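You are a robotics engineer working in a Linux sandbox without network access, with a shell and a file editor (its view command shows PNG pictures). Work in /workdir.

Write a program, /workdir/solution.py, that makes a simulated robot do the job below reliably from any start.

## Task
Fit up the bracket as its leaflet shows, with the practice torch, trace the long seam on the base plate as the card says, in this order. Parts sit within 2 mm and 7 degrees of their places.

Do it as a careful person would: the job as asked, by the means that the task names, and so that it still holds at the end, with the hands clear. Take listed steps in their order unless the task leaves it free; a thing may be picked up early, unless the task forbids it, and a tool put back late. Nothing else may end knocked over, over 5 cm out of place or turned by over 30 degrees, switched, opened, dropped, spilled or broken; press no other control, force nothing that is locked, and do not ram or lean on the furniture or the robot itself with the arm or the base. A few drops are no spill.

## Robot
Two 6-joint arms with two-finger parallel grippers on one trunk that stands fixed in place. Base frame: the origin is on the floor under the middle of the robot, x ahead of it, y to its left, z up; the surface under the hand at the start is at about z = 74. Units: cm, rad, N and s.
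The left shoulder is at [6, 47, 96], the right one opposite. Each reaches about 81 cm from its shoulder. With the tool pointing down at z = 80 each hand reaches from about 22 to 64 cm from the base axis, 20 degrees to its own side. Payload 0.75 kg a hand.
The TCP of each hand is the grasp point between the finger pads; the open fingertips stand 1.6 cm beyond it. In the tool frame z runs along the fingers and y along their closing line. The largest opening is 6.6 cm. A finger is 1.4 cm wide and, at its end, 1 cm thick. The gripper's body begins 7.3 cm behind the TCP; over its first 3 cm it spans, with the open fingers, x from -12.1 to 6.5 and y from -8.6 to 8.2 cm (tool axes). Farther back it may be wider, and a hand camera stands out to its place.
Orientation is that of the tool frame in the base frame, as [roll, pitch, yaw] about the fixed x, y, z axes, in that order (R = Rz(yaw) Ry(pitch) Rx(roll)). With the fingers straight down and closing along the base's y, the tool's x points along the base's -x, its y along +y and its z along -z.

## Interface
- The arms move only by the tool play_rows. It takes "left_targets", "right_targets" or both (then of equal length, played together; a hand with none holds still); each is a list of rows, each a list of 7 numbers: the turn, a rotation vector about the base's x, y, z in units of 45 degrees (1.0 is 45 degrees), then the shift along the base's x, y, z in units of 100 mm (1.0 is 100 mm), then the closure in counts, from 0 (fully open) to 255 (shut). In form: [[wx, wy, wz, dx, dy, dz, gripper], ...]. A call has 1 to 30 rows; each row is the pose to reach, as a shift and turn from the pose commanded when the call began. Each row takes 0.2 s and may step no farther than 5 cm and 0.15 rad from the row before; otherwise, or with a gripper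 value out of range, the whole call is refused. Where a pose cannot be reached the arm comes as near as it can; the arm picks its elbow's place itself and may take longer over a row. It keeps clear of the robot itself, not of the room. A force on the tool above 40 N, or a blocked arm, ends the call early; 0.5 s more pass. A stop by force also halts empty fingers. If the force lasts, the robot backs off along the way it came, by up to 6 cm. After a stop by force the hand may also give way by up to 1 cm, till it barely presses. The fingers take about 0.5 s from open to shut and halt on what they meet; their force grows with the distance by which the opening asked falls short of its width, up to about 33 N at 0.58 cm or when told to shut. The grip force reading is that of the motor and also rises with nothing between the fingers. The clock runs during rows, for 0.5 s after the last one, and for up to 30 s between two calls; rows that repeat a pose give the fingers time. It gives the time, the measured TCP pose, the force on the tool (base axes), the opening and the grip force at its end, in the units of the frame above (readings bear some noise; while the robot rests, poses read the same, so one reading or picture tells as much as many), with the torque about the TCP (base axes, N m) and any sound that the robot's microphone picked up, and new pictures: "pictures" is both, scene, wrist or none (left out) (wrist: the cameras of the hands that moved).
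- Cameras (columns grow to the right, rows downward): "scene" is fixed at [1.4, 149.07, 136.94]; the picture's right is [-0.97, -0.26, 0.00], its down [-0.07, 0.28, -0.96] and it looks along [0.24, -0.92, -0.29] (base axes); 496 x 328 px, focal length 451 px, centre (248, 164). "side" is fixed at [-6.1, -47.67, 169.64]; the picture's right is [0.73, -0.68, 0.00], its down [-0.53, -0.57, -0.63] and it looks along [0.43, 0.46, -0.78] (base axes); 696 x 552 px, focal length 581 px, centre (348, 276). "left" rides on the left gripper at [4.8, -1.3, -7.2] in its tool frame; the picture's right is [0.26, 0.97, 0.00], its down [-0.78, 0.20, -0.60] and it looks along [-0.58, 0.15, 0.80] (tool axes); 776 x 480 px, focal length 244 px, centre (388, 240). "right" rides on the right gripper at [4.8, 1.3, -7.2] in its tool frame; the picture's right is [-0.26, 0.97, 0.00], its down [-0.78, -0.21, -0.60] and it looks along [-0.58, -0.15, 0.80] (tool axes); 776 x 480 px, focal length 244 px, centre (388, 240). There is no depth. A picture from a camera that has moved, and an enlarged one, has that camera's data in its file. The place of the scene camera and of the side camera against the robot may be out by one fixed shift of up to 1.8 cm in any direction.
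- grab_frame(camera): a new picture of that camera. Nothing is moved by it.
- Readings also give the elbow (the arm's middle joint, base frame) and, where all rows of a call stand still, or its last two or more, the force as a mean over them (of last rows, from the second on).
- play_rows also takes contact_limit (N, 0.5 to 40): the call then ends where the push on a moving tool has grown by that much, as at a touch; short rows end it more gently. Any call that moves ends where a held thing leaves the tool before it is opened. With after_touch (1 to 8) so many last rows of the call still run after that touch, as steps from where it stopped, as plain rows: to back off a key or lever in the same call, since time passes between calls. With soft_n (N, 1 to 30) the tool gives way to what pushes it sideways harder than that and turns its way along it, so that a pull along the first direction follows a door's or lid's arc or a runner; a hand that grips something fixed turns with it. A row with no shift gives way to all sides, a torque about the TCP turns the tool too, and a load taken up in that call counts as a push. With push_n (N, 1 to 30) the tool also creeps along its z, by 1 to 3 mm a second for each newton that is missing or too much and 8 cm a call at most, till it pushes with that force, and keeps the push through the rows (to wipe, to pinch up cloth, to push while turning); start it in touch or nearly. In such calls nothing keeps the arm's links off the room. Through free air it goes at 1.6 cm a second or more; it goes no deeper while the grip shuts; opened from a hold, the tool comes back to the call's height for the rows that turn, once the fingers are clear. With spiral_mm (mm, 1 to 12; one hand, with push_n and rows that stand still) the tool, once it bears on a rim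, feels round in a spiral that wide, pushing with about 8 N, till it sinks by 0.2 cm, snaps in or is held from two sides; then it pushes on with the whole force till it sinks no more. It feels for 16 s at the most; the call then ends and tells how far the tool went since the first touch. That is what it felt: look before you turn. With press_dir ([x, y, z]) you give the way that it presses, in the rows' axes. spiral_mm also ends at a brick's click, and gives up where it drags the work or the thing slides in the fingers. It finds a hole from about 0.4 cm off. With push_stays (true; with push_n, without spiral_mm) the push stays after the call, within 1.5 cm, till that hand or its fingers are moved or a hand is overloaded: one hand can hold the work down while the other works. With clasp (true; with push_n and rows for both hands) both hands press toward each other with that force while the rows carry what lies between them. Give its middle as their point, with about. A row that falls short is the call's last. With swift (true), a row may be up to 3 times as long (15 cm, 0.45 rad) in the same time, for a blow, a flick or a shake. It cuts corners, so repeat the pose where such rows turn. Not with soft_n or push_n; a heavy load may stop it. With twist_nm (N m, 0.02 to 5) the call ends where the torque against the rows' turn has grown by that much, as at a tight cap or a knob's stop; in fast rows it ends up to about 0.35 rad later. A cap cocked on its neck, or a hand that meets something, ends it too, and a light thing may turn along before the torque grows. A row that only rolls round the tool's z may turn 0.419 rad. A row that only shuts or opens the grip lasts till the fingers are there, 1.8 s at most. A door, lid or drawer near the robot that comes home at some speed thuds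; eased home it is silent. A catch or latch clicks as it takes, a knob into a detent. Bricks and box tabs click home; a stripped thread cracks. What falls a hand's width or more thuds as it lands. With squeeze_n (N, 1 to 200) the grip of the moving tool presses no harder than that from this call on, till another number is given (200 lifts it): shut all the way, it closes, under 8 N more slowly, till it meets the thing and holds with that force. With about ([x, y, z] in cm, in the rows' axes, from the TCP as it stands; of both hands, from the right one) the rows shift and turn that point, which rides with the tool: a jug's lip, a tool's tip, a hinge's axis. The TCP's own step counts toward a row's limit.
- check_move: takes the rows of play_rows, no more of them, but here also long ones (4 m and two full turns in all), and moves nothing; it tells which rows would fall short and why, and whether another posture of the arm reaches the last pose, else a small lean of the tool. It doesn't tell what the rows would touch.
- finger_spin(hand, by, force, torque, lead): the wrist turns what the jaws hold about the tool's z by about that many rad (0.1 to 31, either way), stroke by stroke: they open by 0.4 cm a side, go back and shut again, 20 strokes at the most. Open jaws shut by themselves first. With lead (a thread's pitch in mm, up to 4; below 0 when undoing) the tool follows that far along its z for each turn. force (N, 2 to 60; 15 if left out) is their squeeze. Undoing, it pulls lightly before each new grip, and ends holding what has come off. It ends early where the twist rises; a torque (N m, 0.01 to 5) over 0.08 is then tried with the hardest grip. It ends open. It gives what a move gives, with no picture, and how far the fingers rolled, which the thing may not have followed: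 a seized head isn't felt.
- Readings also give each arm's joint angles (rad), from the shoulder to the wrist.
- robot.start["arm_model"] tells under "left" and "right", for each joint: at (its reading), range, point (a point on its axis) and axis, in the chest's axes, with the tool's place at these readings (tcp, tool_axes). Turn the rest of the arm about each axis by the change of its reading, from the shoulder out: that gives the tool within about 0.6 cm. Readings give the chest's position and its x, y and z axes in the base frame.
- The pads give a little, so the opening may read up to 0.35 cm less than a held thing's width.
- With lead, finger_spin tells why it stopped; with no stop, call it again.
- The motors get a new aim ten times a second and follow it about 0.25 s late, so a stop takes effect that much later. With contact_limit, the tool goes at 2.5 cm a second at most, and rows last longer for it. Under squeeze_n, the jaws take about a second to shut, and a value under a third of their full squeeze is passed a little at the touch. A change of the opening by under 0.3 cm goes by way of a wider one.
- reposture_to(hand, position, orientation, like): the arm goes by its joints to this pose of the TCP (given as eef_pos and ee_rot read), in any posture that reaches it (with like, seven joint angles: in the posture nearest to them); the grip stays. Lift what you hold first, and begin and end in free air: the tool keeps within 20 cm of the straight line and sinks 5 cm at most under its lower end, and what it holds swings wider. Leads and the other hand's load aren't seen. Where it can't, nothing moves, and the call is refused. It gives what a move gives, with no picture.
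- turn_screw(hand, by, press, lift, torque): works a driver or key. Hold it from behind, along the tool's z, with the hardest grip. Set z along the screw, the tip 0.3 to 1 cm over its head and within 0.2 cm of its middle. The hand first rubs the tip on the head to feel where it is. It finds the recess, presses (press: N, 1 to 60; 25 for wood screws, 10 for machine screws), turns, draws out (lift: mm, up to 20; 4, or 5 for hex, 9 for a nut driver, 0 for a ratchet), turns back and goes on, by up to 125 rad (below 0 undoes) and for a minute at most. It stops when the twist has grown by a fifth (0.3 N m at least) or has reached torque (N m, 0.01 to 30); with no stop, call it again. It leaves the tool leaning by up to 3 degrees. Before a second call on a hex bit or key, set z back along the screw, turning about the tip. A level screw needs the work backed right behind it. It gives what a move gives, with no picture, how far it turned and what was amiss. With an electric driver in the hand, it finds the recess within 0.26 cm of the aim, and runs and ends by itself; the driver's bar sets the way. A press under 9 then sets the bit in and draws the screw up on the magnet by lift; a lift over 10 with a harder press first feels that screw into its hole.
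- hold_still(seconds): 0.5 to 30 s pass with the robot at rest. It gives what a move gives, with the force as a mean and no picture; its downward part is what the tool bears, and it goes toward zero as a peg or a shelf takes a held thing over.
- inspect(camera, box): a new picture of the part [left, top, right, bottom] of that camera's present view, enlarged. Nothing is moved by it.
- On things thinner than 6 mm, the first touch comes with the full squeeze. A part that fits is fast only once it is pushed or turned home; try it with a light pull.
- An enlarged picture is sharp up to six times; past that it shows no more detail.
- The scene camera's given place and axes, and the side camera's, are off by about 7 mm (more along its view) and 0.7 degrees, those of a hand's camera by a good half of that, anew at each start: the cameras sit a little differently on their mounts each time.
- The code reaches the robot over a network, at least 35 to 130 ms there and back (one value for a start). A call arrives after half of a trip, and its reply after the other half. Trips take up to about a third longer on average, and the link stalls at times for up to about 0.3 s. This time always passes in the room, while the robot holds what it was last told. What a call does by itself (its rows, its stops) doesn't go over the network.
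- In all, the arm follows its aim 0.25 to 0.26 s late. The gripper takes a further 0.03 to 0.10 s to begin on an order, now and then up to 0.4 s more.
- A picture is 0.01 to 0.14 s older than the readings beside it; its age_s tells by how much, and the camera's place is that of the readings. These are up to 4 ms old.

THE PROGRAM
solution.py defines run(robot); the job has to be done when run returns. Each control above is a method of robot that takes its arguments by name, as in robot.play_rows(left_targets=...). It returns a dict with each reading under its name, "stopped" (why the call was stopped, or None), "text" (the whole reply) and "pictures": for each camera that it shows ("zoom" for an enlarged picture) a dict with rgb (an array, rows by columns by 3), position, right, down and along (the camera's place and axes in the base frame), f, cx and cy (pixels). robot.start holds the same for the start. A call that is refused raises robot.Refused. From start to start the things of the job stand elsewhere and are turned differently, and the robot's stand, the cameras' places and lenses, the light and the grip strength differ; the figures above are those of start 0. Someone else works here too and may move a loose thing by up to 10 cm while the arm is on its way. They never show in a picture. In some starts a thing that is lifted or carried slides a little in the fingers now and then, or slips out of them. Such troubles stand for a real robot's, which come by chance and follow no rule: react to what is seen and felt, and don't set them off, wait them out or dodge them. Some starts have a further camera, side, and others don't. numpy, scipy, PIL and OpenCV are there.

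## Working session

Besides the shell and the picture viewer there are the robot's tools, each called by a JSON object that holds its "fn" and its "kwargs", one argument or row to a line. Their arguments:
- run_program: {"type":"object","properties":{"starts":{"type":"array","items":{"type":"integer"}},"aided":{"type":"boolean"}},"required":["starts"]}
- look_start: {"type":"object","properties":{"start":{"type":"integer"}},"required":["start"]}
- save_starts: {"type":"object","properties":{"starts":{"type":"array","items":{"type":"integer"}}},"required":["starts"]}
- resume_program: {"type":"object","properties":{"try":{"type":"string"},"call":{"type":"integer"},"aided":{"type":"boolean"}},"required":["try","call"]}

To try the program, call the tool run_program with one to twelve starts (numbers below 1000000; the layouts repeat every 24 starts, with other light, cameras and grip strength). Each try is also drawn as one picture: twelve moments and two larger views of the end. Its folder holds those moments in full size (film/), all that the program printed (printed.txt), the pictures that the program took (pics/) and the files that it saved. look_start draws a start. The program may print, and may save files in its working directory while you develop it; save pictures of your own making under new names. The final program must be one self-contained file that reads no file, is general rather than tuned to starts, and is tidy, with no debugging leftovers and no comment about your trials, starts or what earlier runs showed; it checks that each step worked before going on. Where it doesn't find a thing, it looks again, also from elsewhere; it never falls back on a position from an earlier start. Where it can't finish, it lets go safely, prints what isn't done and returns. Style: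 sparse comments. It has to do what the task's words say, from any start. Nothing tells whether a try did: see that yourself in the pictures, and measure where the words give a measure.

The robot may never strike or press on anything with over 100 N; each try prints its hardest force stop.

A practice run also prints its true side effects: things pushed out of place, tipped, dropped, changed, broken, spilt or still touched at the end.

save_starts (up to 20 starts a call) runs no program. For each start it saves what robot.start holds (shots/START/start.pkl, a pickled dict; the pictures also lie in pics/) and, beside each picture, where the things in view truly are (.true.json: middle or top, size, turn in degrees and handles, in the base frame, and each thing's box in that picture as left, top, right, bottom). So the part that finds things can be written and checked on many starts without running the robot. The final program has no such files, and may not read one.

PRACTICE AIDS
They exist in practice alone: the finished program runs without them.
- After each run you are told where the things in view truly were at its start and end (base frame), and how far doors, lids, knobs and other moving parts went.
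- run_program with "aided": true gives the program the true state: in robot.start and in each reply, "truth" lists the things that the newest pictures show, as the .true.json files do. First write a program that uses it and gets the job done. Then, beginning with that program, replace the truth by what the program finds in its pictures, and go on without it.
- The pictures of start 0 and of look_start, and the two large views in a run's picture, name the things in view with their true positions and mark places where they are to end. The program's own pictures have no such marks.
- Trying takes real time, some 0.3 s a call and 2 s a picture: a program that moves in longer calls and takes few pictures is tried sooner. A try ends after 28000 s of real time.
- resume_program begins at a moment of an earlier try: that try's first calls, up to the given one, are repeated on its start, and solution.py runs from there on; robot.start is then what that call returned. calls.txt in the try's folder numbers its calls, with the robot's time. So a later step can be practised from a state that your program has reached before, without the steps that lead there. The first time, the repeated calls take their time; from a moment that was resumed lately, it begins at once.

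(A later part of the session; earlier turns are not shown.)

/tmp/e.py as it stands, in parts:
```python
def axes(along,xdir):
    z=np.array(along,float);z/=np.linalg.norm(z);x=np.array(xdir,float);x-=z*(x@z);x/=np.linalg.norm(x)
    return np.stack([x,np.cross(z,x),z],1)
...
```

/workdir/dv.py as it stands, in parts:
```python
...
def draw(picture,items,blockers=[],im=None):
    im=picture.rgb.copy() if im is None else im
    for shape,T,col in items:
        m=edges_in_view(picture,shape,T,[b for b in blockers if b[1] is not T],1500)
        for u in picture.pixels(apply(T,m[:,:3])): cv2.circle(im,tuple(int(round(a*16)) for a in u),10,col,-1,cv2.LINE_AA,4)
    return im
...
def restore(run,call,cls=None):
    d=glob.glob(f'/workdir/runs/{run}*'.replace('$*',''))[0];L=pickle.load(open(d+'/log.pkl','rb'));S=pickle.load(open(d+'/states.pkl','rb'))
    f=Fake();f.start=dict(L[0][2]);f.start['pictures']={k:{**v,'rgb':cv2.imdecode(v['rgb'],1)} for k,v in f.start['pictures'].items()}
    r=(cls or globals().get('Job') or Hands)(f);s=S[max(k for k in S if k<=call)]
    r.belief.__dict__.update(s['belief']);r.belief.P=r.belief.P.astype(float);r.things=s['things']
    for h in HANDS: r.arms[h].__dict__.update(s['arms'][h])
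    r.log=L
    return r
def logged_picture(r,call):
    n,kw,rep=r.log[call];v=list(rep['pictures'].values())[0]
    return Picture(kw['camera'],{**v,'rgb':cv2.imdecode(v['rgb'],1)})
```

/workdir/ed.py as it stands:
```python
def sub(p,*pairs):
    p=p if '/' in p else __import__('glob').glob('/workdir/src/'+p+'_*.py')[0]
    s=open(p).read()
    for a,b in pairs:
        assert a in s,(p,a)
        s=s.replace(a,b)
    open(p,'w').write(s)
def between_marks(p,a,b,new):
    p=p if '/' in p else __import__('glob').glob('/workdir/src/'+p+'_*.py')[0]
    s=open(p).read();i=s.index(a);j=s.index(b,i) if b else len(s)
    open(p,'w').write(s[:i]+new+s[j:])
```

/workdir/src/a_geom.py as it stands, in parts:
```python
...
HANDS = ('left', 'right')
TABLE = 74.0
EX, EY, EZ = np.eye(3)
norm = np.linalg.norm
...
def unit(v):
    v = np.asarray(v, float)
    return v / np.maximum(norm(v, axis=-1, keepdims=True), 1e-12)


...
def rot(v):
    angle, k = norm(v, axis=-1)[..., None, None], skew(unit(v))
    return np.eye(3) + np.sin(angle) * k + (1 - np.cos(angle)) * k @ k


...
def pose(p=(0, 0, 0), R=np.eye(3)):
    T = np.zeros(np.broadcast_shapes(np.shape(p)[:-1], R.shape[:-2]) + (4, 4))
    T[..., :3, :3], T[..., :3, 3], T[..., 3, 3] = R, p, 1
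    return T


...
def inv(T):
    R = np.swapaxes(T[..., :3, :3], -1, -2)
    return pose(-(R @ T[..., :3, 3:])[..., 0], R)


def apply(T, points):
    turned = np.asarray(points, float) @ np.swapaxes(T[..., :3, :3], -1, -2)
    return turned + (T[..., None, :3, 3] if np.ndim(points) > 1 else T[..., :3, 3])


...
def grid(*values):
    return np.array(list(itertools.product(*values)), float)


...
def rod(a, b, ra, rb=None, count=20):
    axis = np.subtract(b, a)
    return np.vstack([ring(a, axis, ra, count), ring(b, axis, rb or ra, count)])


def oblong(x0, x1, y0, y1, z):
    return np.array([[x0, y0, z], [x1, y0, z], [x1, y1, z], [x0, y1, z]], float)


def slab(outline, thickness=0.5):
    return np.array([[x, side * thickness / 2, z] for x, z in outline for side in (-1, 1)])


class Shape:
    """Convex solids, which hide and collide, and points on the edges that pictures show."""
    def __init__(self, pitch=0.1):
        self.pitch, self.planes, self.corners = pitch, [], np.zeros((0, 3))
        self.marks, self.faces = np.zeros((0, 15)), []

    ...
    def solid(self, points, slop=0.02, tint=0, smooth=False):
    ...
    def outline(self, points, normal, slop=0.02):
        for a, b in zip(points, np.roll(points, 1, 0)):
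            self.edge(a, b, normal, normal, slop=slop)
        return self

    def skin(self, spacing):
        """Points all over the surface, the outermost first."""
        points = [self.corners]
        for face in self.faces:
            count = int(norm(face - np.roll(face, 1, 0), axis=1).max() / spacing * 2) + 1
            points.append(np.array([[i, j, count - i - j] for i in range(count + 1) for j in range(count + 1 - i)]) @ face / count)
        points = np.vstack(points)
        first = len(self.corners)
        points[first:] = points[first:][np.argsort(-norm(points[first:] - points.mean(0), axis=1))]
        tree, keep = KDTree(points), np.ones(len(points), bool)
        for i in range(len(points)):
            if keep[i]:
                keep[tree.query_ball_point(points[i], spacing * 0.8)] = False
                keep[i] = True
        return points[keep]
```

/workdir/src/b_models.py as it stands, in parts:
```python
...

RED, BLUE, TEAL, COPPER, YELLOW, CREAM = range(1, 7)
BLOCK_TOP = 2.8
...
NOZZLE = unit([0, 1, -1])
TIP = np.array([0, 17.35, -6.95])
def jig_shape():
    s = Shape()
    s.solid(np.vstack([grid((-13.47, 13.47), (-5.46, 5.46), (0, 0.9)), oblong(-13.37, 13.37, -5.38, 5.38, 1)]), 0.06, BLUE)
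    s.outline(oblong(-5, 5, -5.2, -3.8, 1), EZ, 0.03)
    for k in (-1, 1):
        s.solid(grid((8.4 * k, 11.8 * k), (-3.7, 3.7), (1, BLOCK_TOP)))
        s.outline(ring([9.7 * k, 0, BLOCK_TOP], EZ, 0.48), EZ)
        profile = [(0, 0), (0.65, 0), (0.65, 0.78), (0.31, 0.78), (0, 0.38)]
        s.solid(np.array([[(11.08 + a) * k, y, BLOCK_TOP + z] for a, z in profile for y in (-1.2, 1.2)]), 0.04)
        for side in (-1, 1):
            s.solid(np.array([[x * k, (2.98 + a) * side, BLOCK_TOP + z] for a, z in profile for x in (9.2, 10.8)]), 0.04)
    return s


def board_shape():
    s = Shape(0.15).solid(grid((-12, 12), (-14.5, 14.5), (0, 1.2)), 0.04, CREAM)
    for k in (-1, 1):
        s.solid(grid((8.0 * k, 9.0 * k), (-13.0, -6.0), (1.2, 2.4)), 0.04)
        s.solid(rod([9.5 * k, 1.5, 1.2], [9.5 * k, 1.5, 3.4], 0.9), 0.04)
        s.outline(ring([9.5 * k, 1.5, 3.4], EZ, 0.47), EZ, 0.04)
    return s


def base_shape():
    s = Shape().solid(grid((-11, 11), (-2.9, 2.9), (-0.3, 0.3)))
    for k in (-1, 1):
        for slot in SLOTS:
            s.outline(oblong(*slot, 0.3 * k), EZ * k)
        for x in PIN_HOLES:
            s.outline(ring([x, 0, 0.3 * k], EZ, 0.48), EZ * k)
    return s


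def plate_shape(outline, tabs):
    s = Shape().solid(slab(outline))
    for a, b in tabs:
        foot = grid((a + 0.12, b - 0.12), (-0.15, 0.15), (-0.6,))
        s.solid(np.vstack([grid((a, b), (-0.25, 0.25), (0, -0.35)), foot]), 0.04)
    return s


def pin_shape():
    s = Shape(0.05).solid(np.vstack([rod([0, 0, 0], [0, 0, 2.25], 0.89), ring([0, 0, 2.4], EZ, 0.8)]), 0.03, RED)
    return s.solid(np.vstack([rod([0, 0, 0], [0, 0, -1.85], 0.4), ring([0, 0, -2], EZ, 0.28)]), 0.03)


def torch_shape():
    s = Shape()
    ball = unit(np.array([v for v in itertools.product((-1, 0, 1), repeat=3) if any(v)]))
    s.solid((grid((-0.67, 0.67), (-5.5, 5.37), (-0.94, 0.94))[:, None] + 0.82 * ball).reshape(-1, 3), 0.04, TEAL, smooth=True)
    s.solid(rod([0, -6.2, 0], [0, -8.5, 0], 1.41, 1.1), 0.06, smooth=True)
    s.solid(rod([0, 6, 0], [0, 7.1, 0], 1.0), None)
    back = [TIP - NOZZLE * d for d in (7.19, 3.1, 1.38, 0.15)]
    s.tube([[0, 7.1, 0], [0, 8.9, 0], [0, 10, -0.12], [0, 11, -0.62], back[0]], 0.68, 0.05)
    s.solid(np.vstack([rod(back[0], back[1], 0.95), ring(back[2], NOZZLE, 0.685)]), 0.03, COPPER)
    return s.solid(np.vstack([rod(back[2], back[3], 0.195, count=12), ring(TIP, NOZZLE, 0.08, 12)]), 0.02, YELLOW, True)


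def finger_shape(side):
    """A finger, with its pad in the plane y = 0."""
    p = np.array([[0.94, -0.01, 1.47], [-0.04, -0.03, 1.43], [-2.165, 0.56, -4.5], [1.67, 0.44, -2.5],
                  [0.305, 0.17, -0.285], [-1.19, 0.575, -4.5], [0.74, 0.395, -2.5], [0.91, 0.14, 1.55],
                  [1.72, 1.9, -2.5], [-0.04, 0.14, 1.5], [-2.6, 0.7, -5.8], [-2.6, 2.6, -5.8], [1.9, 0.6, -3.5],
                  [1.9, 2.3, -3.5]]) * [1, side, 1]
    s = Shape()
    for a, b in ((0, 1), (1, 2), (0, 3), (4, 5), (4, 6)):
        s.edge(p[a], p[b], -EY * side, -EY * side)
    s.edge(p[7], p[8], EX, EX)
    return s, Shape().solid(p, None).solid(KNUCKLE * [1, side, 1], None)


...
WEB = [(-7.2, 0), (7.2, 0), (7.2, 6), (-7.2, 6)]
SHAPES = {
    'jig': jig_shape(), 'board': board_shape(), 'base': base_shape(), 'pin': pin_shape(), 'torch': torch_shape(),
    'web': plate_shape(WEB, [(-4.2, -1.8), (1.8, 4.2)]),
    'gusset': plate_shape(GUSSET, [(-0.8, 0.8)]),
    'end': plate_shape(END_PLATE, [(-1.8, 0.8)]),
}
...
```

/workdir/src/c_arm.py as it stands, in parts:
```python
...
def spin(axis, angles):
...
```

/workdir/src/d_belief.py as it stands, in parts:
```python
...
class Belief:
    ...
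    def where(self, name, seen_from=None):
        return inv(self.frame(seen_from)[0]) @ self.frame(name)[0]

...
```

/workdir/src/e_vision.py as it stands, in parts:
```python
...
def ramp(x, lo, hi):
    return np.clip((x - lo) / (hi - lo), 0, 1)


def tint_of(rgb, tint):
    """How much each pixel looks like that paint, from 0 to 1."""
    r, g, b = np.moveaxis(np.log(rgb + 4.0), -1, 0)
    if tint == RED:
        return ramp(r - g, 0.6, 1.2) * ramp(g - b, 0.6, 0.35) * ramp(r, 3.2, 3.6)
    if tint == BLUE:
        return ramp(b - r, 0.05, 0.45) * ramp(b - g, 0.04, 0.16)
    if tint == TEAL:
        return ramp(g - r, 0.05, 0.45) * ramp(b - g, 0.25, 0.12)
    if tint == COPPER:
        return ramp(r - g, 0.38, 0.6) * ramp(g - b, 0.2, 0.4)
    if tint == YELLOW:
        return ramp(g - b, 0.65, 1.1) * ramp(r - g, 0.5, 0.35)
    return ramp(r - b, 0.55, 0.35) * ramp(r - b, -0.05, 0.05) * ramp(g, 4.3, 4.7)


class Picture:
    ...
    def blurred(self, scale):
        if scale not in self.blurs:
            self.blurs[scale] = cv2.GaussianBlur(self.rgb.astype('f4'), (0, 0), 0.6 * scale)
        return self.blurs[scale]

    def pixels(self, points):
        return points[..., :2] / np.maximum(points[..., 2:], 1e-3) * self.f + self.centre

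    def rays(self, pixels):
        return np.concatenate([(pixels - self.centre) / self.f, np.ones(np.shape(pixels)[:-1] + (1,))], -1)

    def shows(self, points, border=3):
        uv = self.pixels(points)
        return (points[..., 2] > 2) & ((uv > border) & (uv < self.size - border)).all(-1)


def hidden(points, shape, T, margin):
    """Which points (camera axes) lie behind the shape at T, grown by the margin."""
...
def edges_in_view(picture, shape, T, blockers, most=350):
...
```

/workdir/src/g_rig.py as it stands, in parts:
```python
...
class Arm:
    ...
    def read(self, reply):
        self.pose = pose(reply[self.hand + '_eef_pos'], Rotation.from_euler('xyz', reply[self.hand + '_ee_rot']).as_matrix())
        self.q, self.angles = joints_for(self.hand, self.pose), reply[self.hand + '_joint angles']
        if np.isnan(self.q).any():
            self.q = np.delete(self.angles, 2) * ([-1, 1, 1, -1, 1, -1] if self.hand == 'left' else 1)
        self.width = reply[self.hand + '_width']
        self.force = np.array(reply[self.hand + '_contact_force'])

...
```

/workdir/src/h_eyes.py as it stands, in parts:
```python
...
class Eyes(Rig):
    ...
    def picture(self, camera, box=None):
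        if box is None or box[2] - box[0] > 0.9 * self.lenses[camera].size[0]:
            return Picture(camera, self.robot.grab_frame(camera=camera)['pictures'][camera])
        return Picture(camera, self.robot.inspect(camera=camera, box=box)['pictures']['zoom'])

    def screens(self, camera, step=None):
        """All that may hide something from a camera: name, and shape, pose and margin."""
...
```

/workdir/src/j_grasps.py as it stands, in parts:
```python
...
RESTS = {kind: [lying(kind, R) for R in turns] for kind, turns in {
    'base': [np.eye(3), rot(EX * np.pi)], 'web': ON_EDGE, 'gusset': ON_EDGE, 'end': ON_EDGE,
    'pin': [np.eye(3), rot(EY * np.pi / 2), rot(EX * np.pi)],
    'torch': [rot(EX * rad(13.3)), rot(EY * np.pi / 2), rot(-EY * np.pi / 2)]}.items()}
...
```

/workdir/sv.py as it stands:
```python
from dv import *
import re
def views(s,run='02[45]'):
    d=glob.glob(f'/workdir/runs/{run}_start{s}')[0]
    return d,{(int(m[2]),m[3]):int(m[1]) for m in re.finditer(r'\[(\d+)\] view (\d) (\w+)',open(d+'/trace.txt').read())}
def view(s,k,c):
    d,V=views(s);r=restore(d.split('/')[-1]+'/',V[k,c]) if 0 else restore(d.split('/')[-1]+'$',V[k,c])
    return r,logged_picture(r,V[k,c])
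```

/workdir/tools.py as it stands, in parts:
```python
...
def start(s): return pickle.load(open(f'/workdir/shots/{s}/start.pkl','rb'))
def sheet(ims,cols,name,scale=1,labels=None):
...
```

View /tmp/a.png

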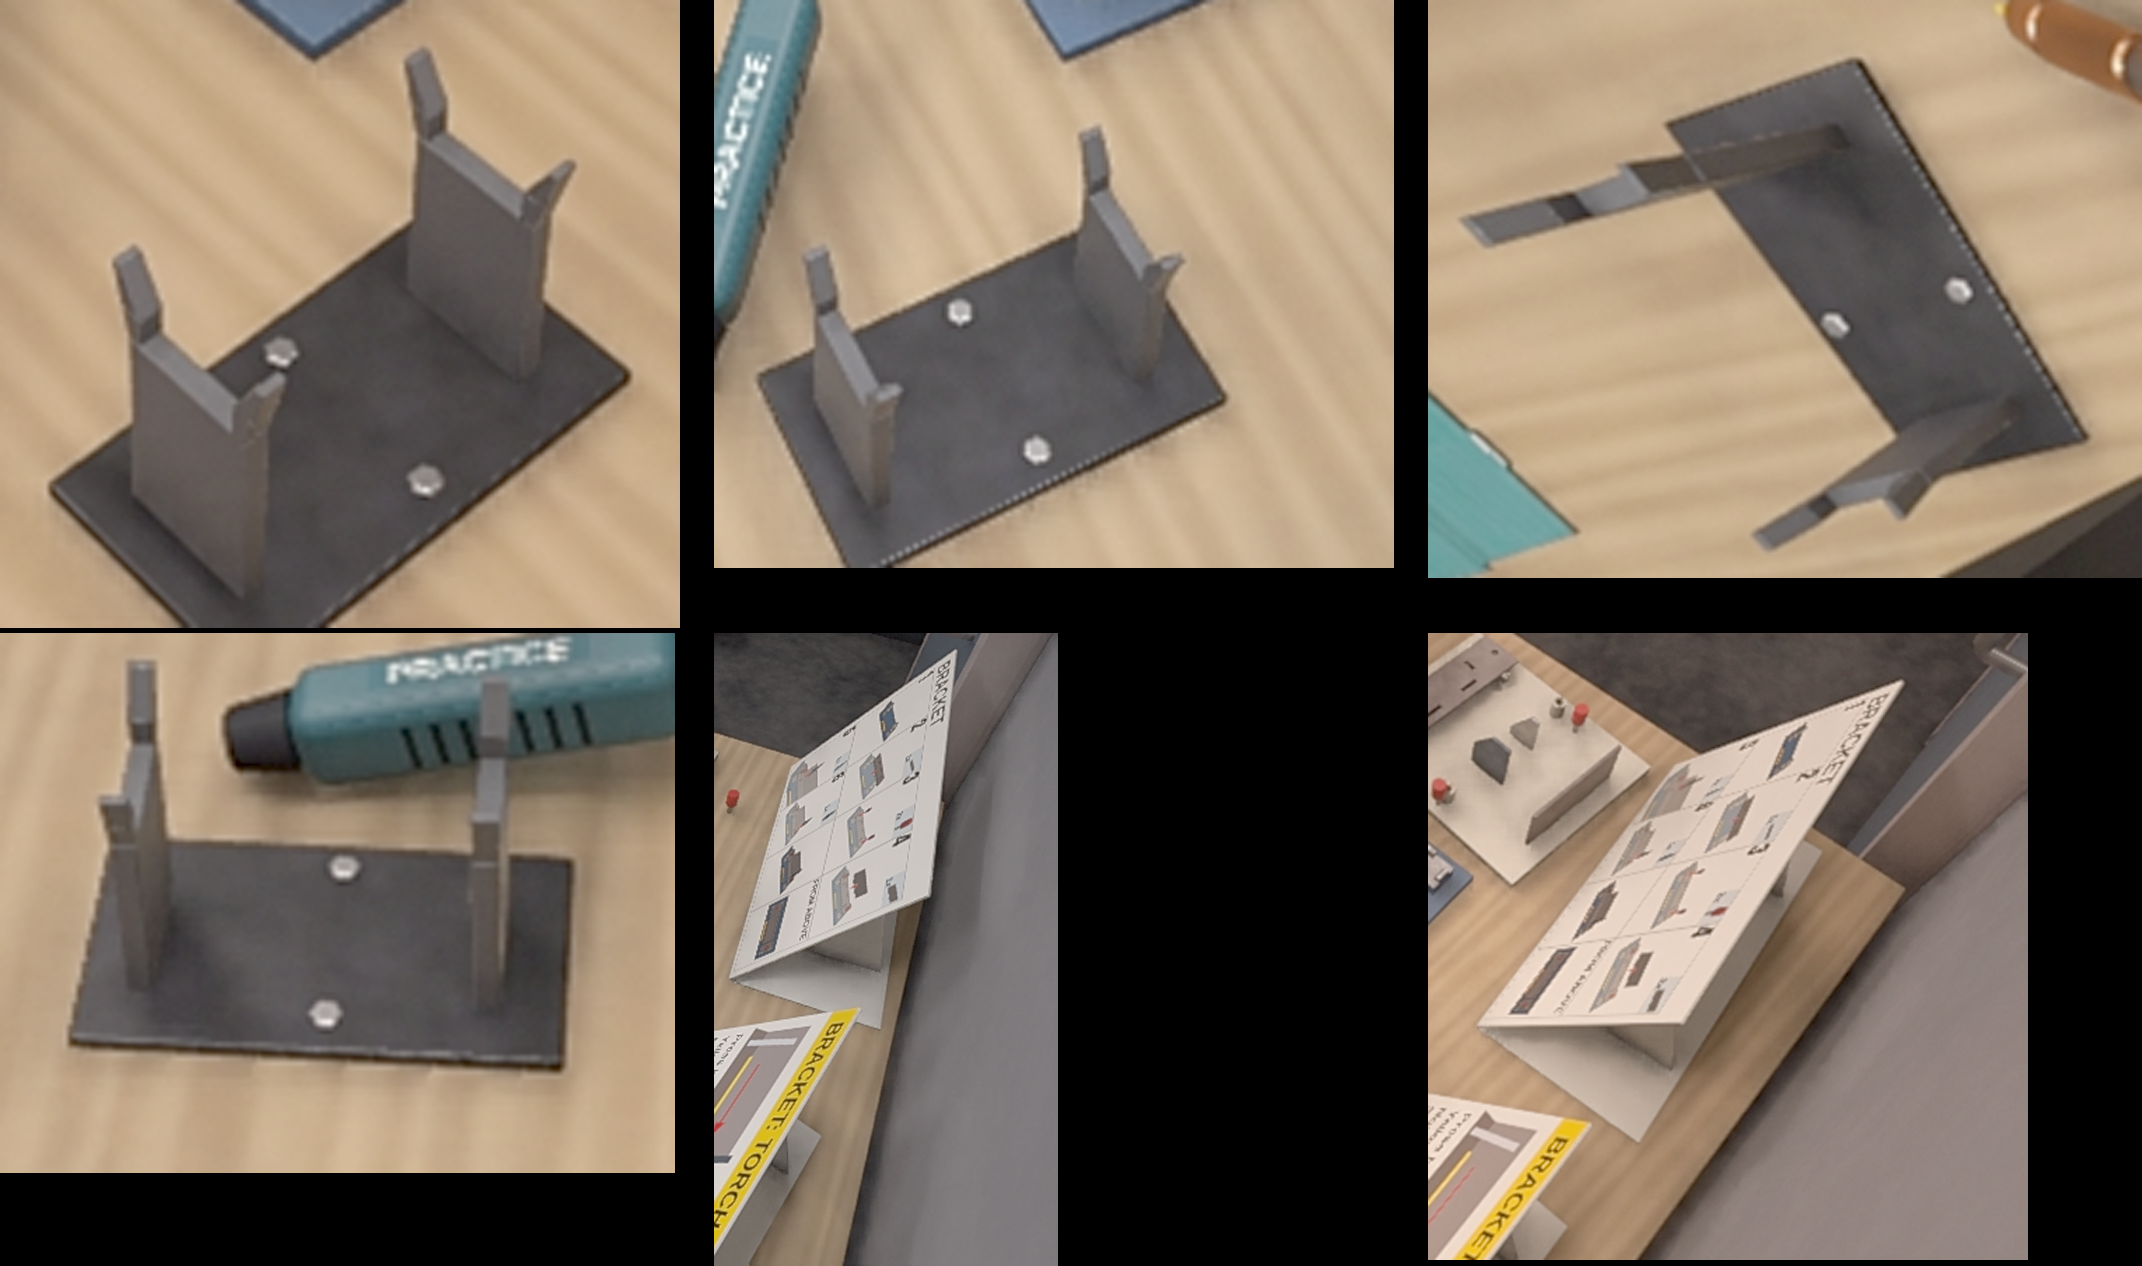

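```bash
cd /workdir && python3 -c "
from sv import *
p=Picture('side',start(6)['pictures']['side'])
def ray(u): return p.given[:3,:3]@p.rays(np.array(u)/4+[305,395]-.375)
def at(u,z): d=ray(u);return p.given[:3,3]+d*(z-p.given[2,3])/d[2]
A,B=at((50,485),74.4),at((630,372),74.4);print(A,B,norm(A-B))
P=[at(u,74.4) for u in ((245,595),(133,490),(525,378),(410,283),(280,352),(425,480))]
c=(P[4]+P[5])/2;y=unit(P[1]-P[0]);x=np.cross(y,EZ);T=inv(pose([*c[:2],74],np.stack([x,y,EZ],1)))
print(c,x);print(apply(T,[A,B]+P))
for u in ((235,425),(135,340),(128,250),(275,378),(148,318),(240,400)):
    e=apply(T,p.given[:3,3]);d=T[:3,:3]@ray(u);k=(apply(T,P[0])[0]-e[0])/d[0];print(e+d*k)
"
```

```text
[ 30.51 -39.95  74.4 ] [ 44.88 -47.69  74.4 ] 16.317461473991152
[ 38.11 -43.62  74.4 ] [ 1.    0.02 -0.  ]
[[-7.52  3.81  0.4 ]
 [ 6.7  -4.19  0.4 ]
 [-6.   -2.12  0.4 ]
 [-6.    2.2   0.4 ]
 [ 4.41 -2.37  0.4 ]
 [ 4.45  2.07  0.4 ]
 [ 0.04  2.82  0.4 ]
 [-0.04 -2.82  0.4 ]]
[-6.   -1.63  6.84]
[-6.    2.05  6.68]
[-6.    2.28  9.91]
[-6.   -2.96  9.89]
[-6.    1.55  7.99]
[-6.   -1.79  7.96]
```

```bash
cd /workdir && python3 - <<'EOF'
from ed import *
sub('a',("self.marks, self.faces = np.zeros((0, 15)), []","self.marks, self.faces, self.paints = np.zeros((0, 15)), [], {}"),
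("    def skin(self, spacing):","""    def paint(self, tint, points):
        self.paints[tint] = np.array(points, float)
        return self

    def skin(self, spacing):"""))
sub('b',("RED, BLUE, TEAL, COPPER, YELLOW, CREAM = range(1, 7)","RED, BLUE, TEAL, COPPER, YELLOW, CREAM, STEEL, BLACK = range(1, 9)"),
("    s.outline(oblong(-5, 5, -5.2, -3.8, 1), EZ, 0.03)\n","    s.outline(oblong(-5, 5, -5.2, -3.8, 1), EZ, 0.03).paint(BLUE, grid((-6.5, 0, 6.5), (-2.5, 4), (1,)))\n"),
("s = Shape(0.15).solid(grid((-12, 12), (-14.5, 14.5), (0, 1.2)), 0.04, CREAM)\n","s = Shape(0.15).solid(grid((-12, 12), (-14.5, 14.5), (0, 1.2)), 0.04, CREAM)\n    s.paint(CREAM, grid((-10, 0, 10), (-3, 7), (1.2,)))\n"),
("s = Shape().solid(grid((-11, 11), (-2.9, 2.9), (-0.3, 0.3)))\n","s = Shape().solid(grid((-11, 11), (-2.9, 2.9), (-0.3, 0.3))).paint(STEEL, grid((-8.3, 0, 8.3), (-1.7, 1.7), (0,)))\n"),
("    s = Shape().solid(slab(outline))\n","    s = Shape().solid(slab(outline)).paint(STEEL, (slab(outline)[::2] + slab(outline).mean(0)) / 2)\n"),
("    return s.solid(np.vstack([rod([0, 0, 0], [0, 0, -1.85]","    s.paint(RED, grid((-0.3, 0.3), (0,), (0.5, 1.9)))\n    return s.solid(np.vstack([rod([0, 0, 0], [0, 0, -1.85]"),
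("    return s.solid(np.vstack([rod(back[2]","    s.paint(TEAL, grid((0,), (-5, -2, 2, 5), (0,))).paint(COPPER, [TIP - NOZZLE * d for d in (2.5, 4.3, 6.2)])\n    return s.solid(np.vstack([rod(back[2]"),
("def finger_shape(side):",'''def rest_shape():
    s = Shape(0.15).solid(grid((-7, 7), (-4, 4), (0, 0.4)), 0.06).paint(BLACK, grid((-6, -3, 3, 6), (-3, 3), (0.4,)))
    for k in (-1, 1):
        s.solid(grid((4.8 * k, 5.6 * k), (-2.2, 2.2), (0.4, 6.6)), 0.06)
        for side in (-1, 1):
            prong = [(1.7, 6.6), (2.2, 6.6), (1.7, 7.8), (2.4, 9.8), (2.9, 9.7)]
            s.solid(np.array([[x * k, y * side, z] for y, z in prong for x in (4.8, 5.6)]), 0.1)
    return s


def sign_shape(width):
    """A printed card that leans back on its foot."""
    face = np.array([[x * width / 2, y, z] for x, y, z in ((-1, -9.6, 0.2), (1, -9.6, 0.2), (1, 4.3, 26.4), (-1, 4.3, 26.4))])
    s = Shape(0.4).solid(np.vstack([face + [0, 0.1, 0], oblong(-width / 2, width / 2, -9.5, 9.6, 0)]), None)
    return s.outline(face, unit([0, -26.2, 13.9]), 0.15).paint(CREAM, 0.85 * face + 0.15 * face.mean(0))


def finger_shape(side):'''),
("    'web': plate_shape(WEB","    'rest': rest_shape(), 'leaflet': sign_shape(42), 'card': sign_shape(30),\n    'web': plate_shape(WEB"))
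sub('e',("    return ramp(r - b, 0.55, 0.35) * ramp(r - b, -0.05","""    if tint == STEEL:
        return ramp(r - b, 0.52, 0.36) * ramp(r - b, -0.3, -0.2) * ramp(r - g, -0.2, -0.1)
    if tint == BLACK:
        return ramp(g, 4.4, 4.0) * ramp(abs(r - b), 0.4, 0.25)
    return ramp(r - b, 0.55, 0.35) * ramp(r - b, -0.05"""))
EOF
python3 - <<'EOF'
from sv import *
ims=[]
for s in (0,3,5,9):
    r,p=view(s,1,'right');im=p.rgb[:260];b=cv2.GaussianBlur(im.astype('f4'),(0,0),.6)
    t=lambda *k:(np.stack([tint_of(b,x) for x in k],-1)*255).astype('u1')
    ims+=[im,t(RED,TEAL,BLUE)+t(COPPER,COPPER,RED)//2*np.uint8([1,1,0]),t(STEEL,CREAM,BLACK)]
sheet(ims,3,'/tmp/a.png',.8)
EOF
```

```text
(no output)
```

View /tmp/a.png

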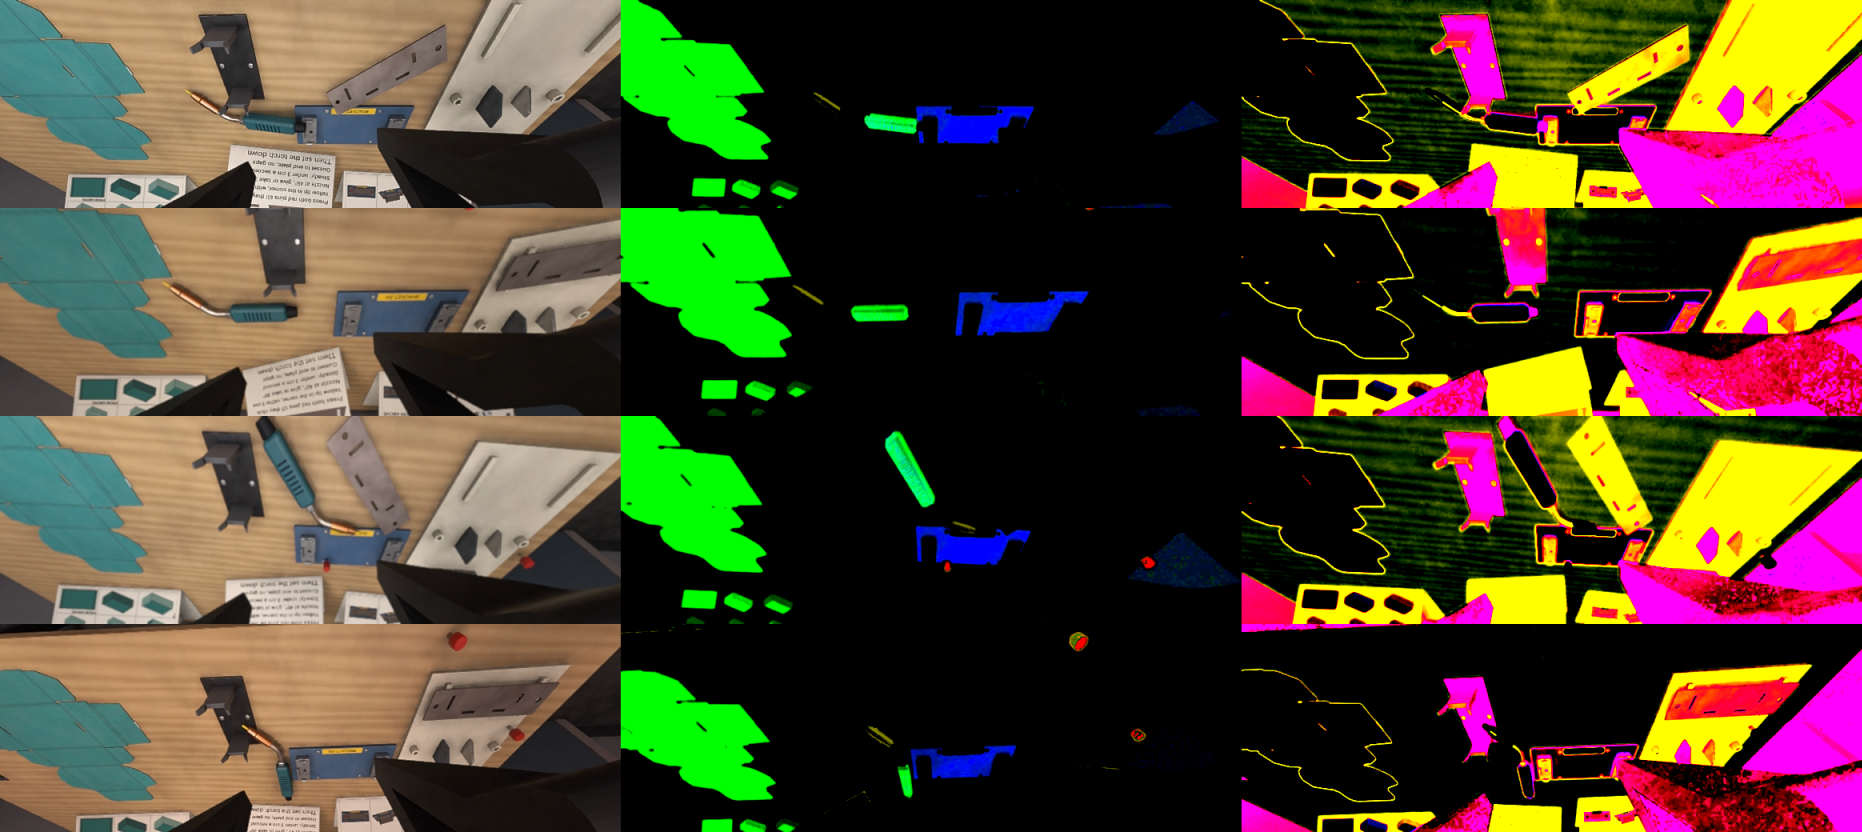

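```bash
cd /workdir && python3 - <<'EOF'
from sv import *
A=[]
for s in range(12):
  for c in ('left','right','side'):
    r,p=view(s,1,c);P=apply(inv(r.where(c+' camera')),grid(np.arange(30,60.),np.arange(-50,0.),[74]));P=P[p.shows(P)]
    for n,b in r.screens(c): P=P[~hidden(P,*b)]
    u=p.pixels(P).astype(int);v=np.log(p.rgb[u[:,1],u[:,0]]+4.);m=np.median(v,0)
    w=v[(v[:,0]-v[:,2]>.3)&(v[:,0]-v[:,1]<.45)];m=np.median(w,0)
    A.append([m[1],m[0]-m[1],m[1]-m[2],len(w)/len(v)])
A=np.array(A);print(A.mean(0),A.std(0),A.min(0),A.max(0))
EOF
```

```text
[4.92 0.24 0.34 0.67] [0.15 0.02 0.02 0.07] [4.3  0.19 0.28 0.55] [5.34 0.29 0.38 0.81]
```

```bash
cd /workdir && python3 - <<'EOF'
from ed import *
sub('e',("ramp(r - b, 0.52, 0.36) * ramp(r - b, -0.3","ramp(r - b, 0.48, 0.36) * ramp(r - b, -0.3"),("ramp(g, 4.4, 4.0)","ramp(g, 4.7, 4.3)"),
("ramp(r - b, 0.55, 0.35) * ramp(r - b, -0.05, 0.05) * ramp(g, 4.3, 4.7)","ramp(r - b, 0.48, 0.34) * ramp(r - b, -0.05, 0.05) * ramp(g, 4.1, 4.5)"))
open('src/e_vision.py','a').write('''

def smoothed(image, width):
    return cv2.GaussianBlur(image.astype('f4'), (0, 0), width)


class Clues:
    """Maps of a picture's edges and paints, for a quick test of many poses."""

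    def __init__(self, picture, eye, free, unexplained):
        light = np.log(picture.blurred(1) + 12)
        slope = (cv2.Sobel(light, -1, 1, 0) + 1j * cv2.Sobel(light, -1, 0, 1)) / 8
        edges = (slope ** 2).sum(-1) / (smoothed((abs(slope) ** 2).sum(-1), 1.5) + 0.03 ** 2) * free * unexplained
        self.picture, self.eye, self.free, self.edges = picture, eye, free, np.dstack([edges.real, edges.imag])

    def sample(self, image, points):
        """Values at points (N, 3, M) in the camera's axes."""
        at = points[:, :2] * (np.float32(self.picture.f) / points[:, 2:].clip(1)) + self.picture.centre.astype('f4')[:, None]
        return np.concatenate([cv2.remap(image, *np.ascontiguousarray(part.swapaxes(0, 1)), cv2.INTER_LINEAR)
                               for part in np.array_split(at, len(at) // 30000 + 1)])

    def painted(self, shape, places, blur):
        T = (inv(self.eye) @ places)[:, :3].astype('f4')
        return np.mean([self.sample(smoothed(tint_of(self.picture.blurred(1), tint) * self.free, blur / 2),
                                    T @ np.c_[points, np.ones(len(points))].T.astype('f4')).mean(1)
                        for tint, points in shape.paints.items()], 0)

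    def edged(self, shape, places, blur, rng):
        """How well the picture's edges run along the shape's at each place."""
        edges, count = smoothed(self.edges, blur) * (0.5 + 0.6 * blur), int(110 / (1.1 - shape.marks[:, 12].mean()))
        marks = shape.marks[((np.arange(count) + rng.uniform(size=count)) * len(shape.marks) / count).astype(int)].astype('f4')
        scores = []
        for part in np.array_split(inv(self.eye) @ places, len(places) // 500 + 1):
            eyes, R = inv(part)[:, :3, 3].astype('f4'), part[:, :3, :3].reshape(-1, 3).astype('f4')
            a, b = (eyes @ n.T > (n * marks[:, :3]).sum(1) for n in (marks[:, 6:9], marks[:, 9:12]))
            p, d = ((R @ v.T).reshape(len(part), 3, -1) for v in (marks[:, :3], marks[:, 3:6]))
            p += part[:, :3, 3:].astype('f4')
            u, v = (d[:, k] - p[:, k] * d[:, 2] / p[:, 2].clip(1) for k in (0, 1))
            found, length = self.sample(edges, p), np.sqrt(u * u + v * v) + 1e-6
            along = (found[..., 0] * (v * v - u * u) - 2 * found[..., 1] * u * v) / length ** 2
            length *= (a != b) + 0.4 * (a & b & (marks[:, 12] == 0)).astype('f4')
            scores.append((along.clip(-0.2, 1) * length).sum(1) / (length.sum(1) + 1))
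        return np.concatenate(scores)


def distinct(places, merits, shape, apart, most):
    """The best of the places, in order, each unlike those before it."""
    points = apply(places, shape.corners.mean(0) + np.vstack([np.eye(3), -np.eye(3)]) * np.ptp(shape.corners, axis=0) / 2)
    chosen, merits = [], merits.copy()
    while len(chosen) < most and merits.max() > 0:
        chosen.append(merits.argmax())
        merits[norm(points - points[chosen[-1]], axis=-1).max(1) < apart] = 0
    return np.array(chosen, int)


def search(clues, shape, places, step, leans, rng):
    """Climb from the likeliest of many places. Gives distinct poses and their merits, the best first."""
    size = norm(np.ptp(shape.corners, axis=0))
    scale = clues.picture.f / np.median(norm(places[:, :3, 3] - clues.eye[:3, 3], axis=1))

    def merits(places, blur, paint=None):
        paint = clues.painted(shape, places, blur) if paint is None else paint
        return clues.edged(shape, places, blur, rng) * (0.25 + 0.75 * paint)

    blur = max(0.5 * step * scale, 1.2)
    paint = clues.painted(shape, places, blur)
    keep = np.argsort(-paint)[:min(40000, (paint > max(0.55 * paint.max(), 0.1)).sum())]
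    if not len(keep):
        return places[:0], []
    places, merit = places[keep], merits(places[keep], blur, paint[keep])
    for most, shrink in ((150, 1), (100, 0.8), (60, 0.6), (40, 0.45), (30, 0.35), (20, 0.25), (20, 0.2)):
        top = np.argsort(-merit)[:3000]
        places = places[top][distinct(places[top], merit[top], shape, step, most)]
        if not len(places):
            return places, []
        twists = rng.normal(size=(len(places), 40, 6)) * step * shrink * 0.5 * [leans * 1.5 / size, leans * 1.5 / size, 2 / size, 1, 1, 0]
        twists[:, 0] = 0
        tries = pose(places[:, None, :3, 3] + twists[..., 3:], rot(twists[..., :3]) @ places[:, None, :3, :3])
        merit = merits(tries.reshape(-1, 4, 4), max(blur * shrink, 1.2)).reshape(tries.shape[:2])
        places, merit = tries[np.arange(len(tries)), merit.argmax(1)], merit.max(1)
    best = distinct(places, merit, shape, 1.5 * step, 8)
    return places[best], merit[best]
''')
open('src/n_survey.py','w').write('''

# ---------------------------------------------------------------- finding the things

FIXTURES = ('jig', 'board', 'rest', 'leaflet', 'card')
GRAIN = {'jig': 1.8, 'board': 2.2, 'rest': 1.3, 'leaflet': 3, 'card': 3, 'torch': 1.6, 'base': 1.3, 'web': 1.2,
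         'gusset': 0.7, 'end': 0.8, 'pin': 0.7}
BENCH = np.array([[22, -66], [86, 52]])


class Survey(Hands):
    def clues(self, picture):
        """What a picture shows besides the robot and the things that are known."""
        eye, screens = self.where(picture.camera + ' camera'), self.screens(picture.camera)
        columns, rows = (np.arange(2, size, 5) for size in picture.size)
        rays = picture.rays(grid(rows, columns)[:, ::-1])
        points = rays * ((eye[2, 3] - TABLE - 4.5) / np.maximum(-rays @ eye[2, :3], 0.05))[:, None]
        free, unexplained = np.ones(len(points), bool), np.ones(picture.size[::-1], 'u1')
        for name, (shape, T, margin) in screens:
            free[free] = ~hidden(points[free], shape, T, margin)
            if name in self.things:
                for u, v in picture.pixels(apply(T, edges_in_view(picture, shape, T, [], 1500)[:, :3])):
                    cv2.circle(unexplained, (round(u), round(v)), 2, 0, -1)
        free = cv2.resize(free.reshape(len(rows), -1).astype('f4'), picture.size.tolist())
        return Clues(picture, eye, free, unexplained)

    def scatter(self, kind, low, high, most=400000):
        """Random ways for a thing to lie between two corners."""
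        rests, turn = (np.eye(4)[None], 1.0) if kind in FIXTURES else (np.array(RESTS[kind]), np.pi)
        size = norm(np.ptp(SHAPES[kind].corners, axis=0))
        count = int(np.clip(np.prod(np.subtract(high, low)) * len(rests) * turn * size / GRAIN[kind] ** 3, 3000, most))
        spots = np.c_[self.rng.uniform(low, high, (count, 2)), np.full(count, TABLE + 0.6 * (kind not in FIXTURES))]
        return pose(spots, spin(2, self.rng.uniform(-turn, turn, count) - np.pi / 2)) @ rests[self.rng.integers(len(rests), size=count)]
''')
EOF
cat > s1.py <<'EOF'
from sv import *
import time,sys
NAMES={'base plate':'base','red lock pin':'pin','practice torch':'torch','cream parts board':'board','torch run card':'card','leaflet':'leaflet'}
JIGS=eval(re.search(r'JIGS = (.*)',open('src/y_dev.py').read())[1])
ims=[]
for s in map(int,sys.argv[1].split(',')):
  for c in HANDS:
    d,V=views(s);r=restore(d.split('/')[-1]+'$',V[1,c],Survey);p=logged_picture(r,V[1,c]);C=r.clues(p);items=[];o=[]
    for kind in ('jig','board','rest','leaflet','card','torch','base','pin'):
        t=time.time();P=r.scatter(kind,*BENCH);T,m=search(C,SHAPES[kind],P,GRAIN[kind],kind not in FIXTURES,r.rng)
        o.append(f"{kind} {len(P)//1000}k {time.time()-t:.1f}s "+' '.join(f'({a[0,3]:.0f},{a[1,3]:.0f}){b:.2f}' for a,b in list(zip(T,m))[:2]))
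        if len(T): items.append((SHAPES[kind],inv(C.eye)@T[0],{'leaflet':(255,0,0),'card':(255,0,255),'base':(0,255,255)}.get(kind,(0,255,0))))
    print(s,c,' | '.join(o));ims.append(draw(p,items)[:340])
sheet(ims,2,'/tmp/a.png')
EOF
python3 s1.py 0,1,2,3,5
```

```text
0 left jig 37k 0.2s (53,-7)0.30 (53,-13)0.26 | board 26k 0.3s (42,16)0.53 (46,17)0.45 | rest 64k 0.3s (83,-11)0.28 (21,-34)0.27 | leaflet 14k 0.2s (82,7)0.38 (87,-3)0.36 | card 12k 0.2s (82,1)0.50 (84,-8)0.47 | torch 400k 1.4s (57,11)0.18 (58,13)0.16 | base 400k 1.0s (75,-3)0.68 (74,-3)0.67 | pin 400k 1.0s (64,23)0.67 (64,22)0.64
0 right jig 37k 0.3s (51,-12)0.43 (52,-18)0.37 | board 26k 0.3s (76,-24)0.37 (79,-27)0.35 | rest 64k 0.2s (81,-5)0.23 (37,-39)0.16 | leaflet 14k 0.2s (72,-22)0.37 (83,4)0.35 | card 12k 0.2s (70,-31)0.43 (82,3)0.40 | torch 400k 2.1s (49,-32)0.57 (48,-31)0.55 | base 400k 1.1s (39,-8)0.82 (39,-8)0.80 | pin 400k 0.9s 
1 left jig 37k 0.5s (59,-4)0.14 (59,-11)0.12 | board 26k 0.4s (53,5)0.63 (82,-19)0.33 | rest 64k 0.4s (27,-43)0.33 (27,-54)0.29 | leaflet 14k 0.2s (87,-2)0.51 (89,-14)0.47 | card 12k 0.2s (86,-7)0.47 (85,-17)0.46 | torch 400k 1.9s (37,-32)0.29 (38,-31)0.23 | base 400k 1.0s (44,4)0.75 (44,4)0.73 | pin 400k 1.6s (28,-66)0.59 (28,-66)0.56
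1 right jig 37k 0.2s (54,-24)0.60 (54,-19)0.34 | board 26k 0.3s (65,-56)0.42 (83,-12)0.40 | rest 64k 0.3s (41,29)0.33 (38,28)0.29 | leaflet 14k 0.3s (77,-19)0.34 (76,-11)0.33 | card 12k 0.2s (77,-9)0.44 (76,-15)0.40 | torch 400k 1.4s (37,-31)0.71 (36,-32)0.62 | base 400k 0.9s (42,5)0.89 (41,5)0.82 | pin 400k 0.8s (41,-35)0.77 (41,-35)0.74
2 left jig 37k 0.2s (51,-4)0.38 (50,-10)0.37 | board 26k 0.4s (80,-1)0.44 (80,-1)0.44 | rest 64k 0.3s (50,43)0.21 (50,48)0.18 | leaflet 14k 0.2s (78,11)0.57 (78,-2)0.42 | card 12k 0.2s (78,5)0.62 (78,-7)0.41 | torch 400k 1.5s (44,-14)0.33 (58,1)0.24 | base 400k 1.1s (71,1)0.68 (71,1)0.63 | pin 400k 0.7s (59,-13)0.63 (59,-13)0.60
2 right jig 37k 0.2s (53,-11)0.37 (53,-18)0.25 | board 26k 0.3s (80,-33)0.40 (86,-33)0.39 | rest 64k 0.3s (34,18)0.18 (39,-38)0.15 | leaflet 14k 0.2s (79,-19)0.36 (79,-1)0.31 | card 12k 0.2s (79,6)0.49 (79,-7)0.41 | torch 400k 1.6s (46,-15)0.66 (47,-14)0.36 | base 400k 1.0s (34,22)0.82 (34,21)0.72 | pin 400k 1.2s (60,-12)0.71 (61,-12)0.70
3 left jig 37k 0.2s (44,5)0.38 (45,-1)0.38 | board 26k 0.4s (68,7)0.39 (73,6)0.36 | rest 64k 0.3s (34,-25)0.43 (84,-11)0.23 | leaflet 14k 0.3s (78,-23)0.55 (85,-26)0.49 | card 12k 0.3s (89,-39)0.63 (74,-21)0.45 | torch 400k 1.8s (29,-54)0.24 (30,-55)0.20 | base 400k 0.9s (63,15)0.65 (63,13)0.64 | pin 400k 1.4s (53,19)0.75 (27,0)0.70
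3 right jig 37k 0.2s (46,-3)0.47 (44,-3)0.32 | board 26k 0.4s (71,-24)0.51 (73,-22)0.46 | rest 64k 0.3s (34,23)0.20 (35,23)0.20 | leaflet 14k 0.2s (90,-26)0.41 (93,-26)0.36 | card 12k 0.2s (70,-26)0.52 (69,-18)0.34 | torch 400k 2.4s (44,-33)0.69 (45,-33)0.60 | base 400k 1.4s (61,-24)0.70 (62,-27)0.69 | pin 400k 0.6s (28,1)0.07 (28,2)0.03
5 left jig 37k 0.3s (46,-9)0.36 (47,-5)0.26 | board 26k 0.4s (72,5)0.46 (71,-4)0.44 | rest 64k 0.3s (86,-20)0.37 (87,-20)0.35 | leaflet 14k 0.2s (80,-15)0.40 (63,7)0.32 | card 12k 0.2s (67,-0)0.39 (72,8)0.37 | torch 400k 2.1s (31,-23)0.57 (32,-22)0.55 | base 400k 1.1s (34,-8)0.78 (33,-8)0.74 | pin 400k 1.1s (47,31)0.71 (48,31)0.71
5 right jig 37k 0.2s (53,-13)0.61 (53,-19)0.34 | board 26k 0.3s (47,17)0.45 (75,-33)0.43 | rest 64k 0.2s (51,45)0.26 (49,46)0.25 | leaflet 14k 0.2s (95,8)0.36 (79,-30)0.33 | card 12k 0.2s (75,-33)0.44 (78,-26)0.38 | torch 400k 2.0s (36,-25)0.71 (35,-25)0.65 | base 400k 1.0s (67,-29)0.73 (38,-10)0.72 | pin 400k 1.7s (57,-18)0.66 (57,-18)0.66
```

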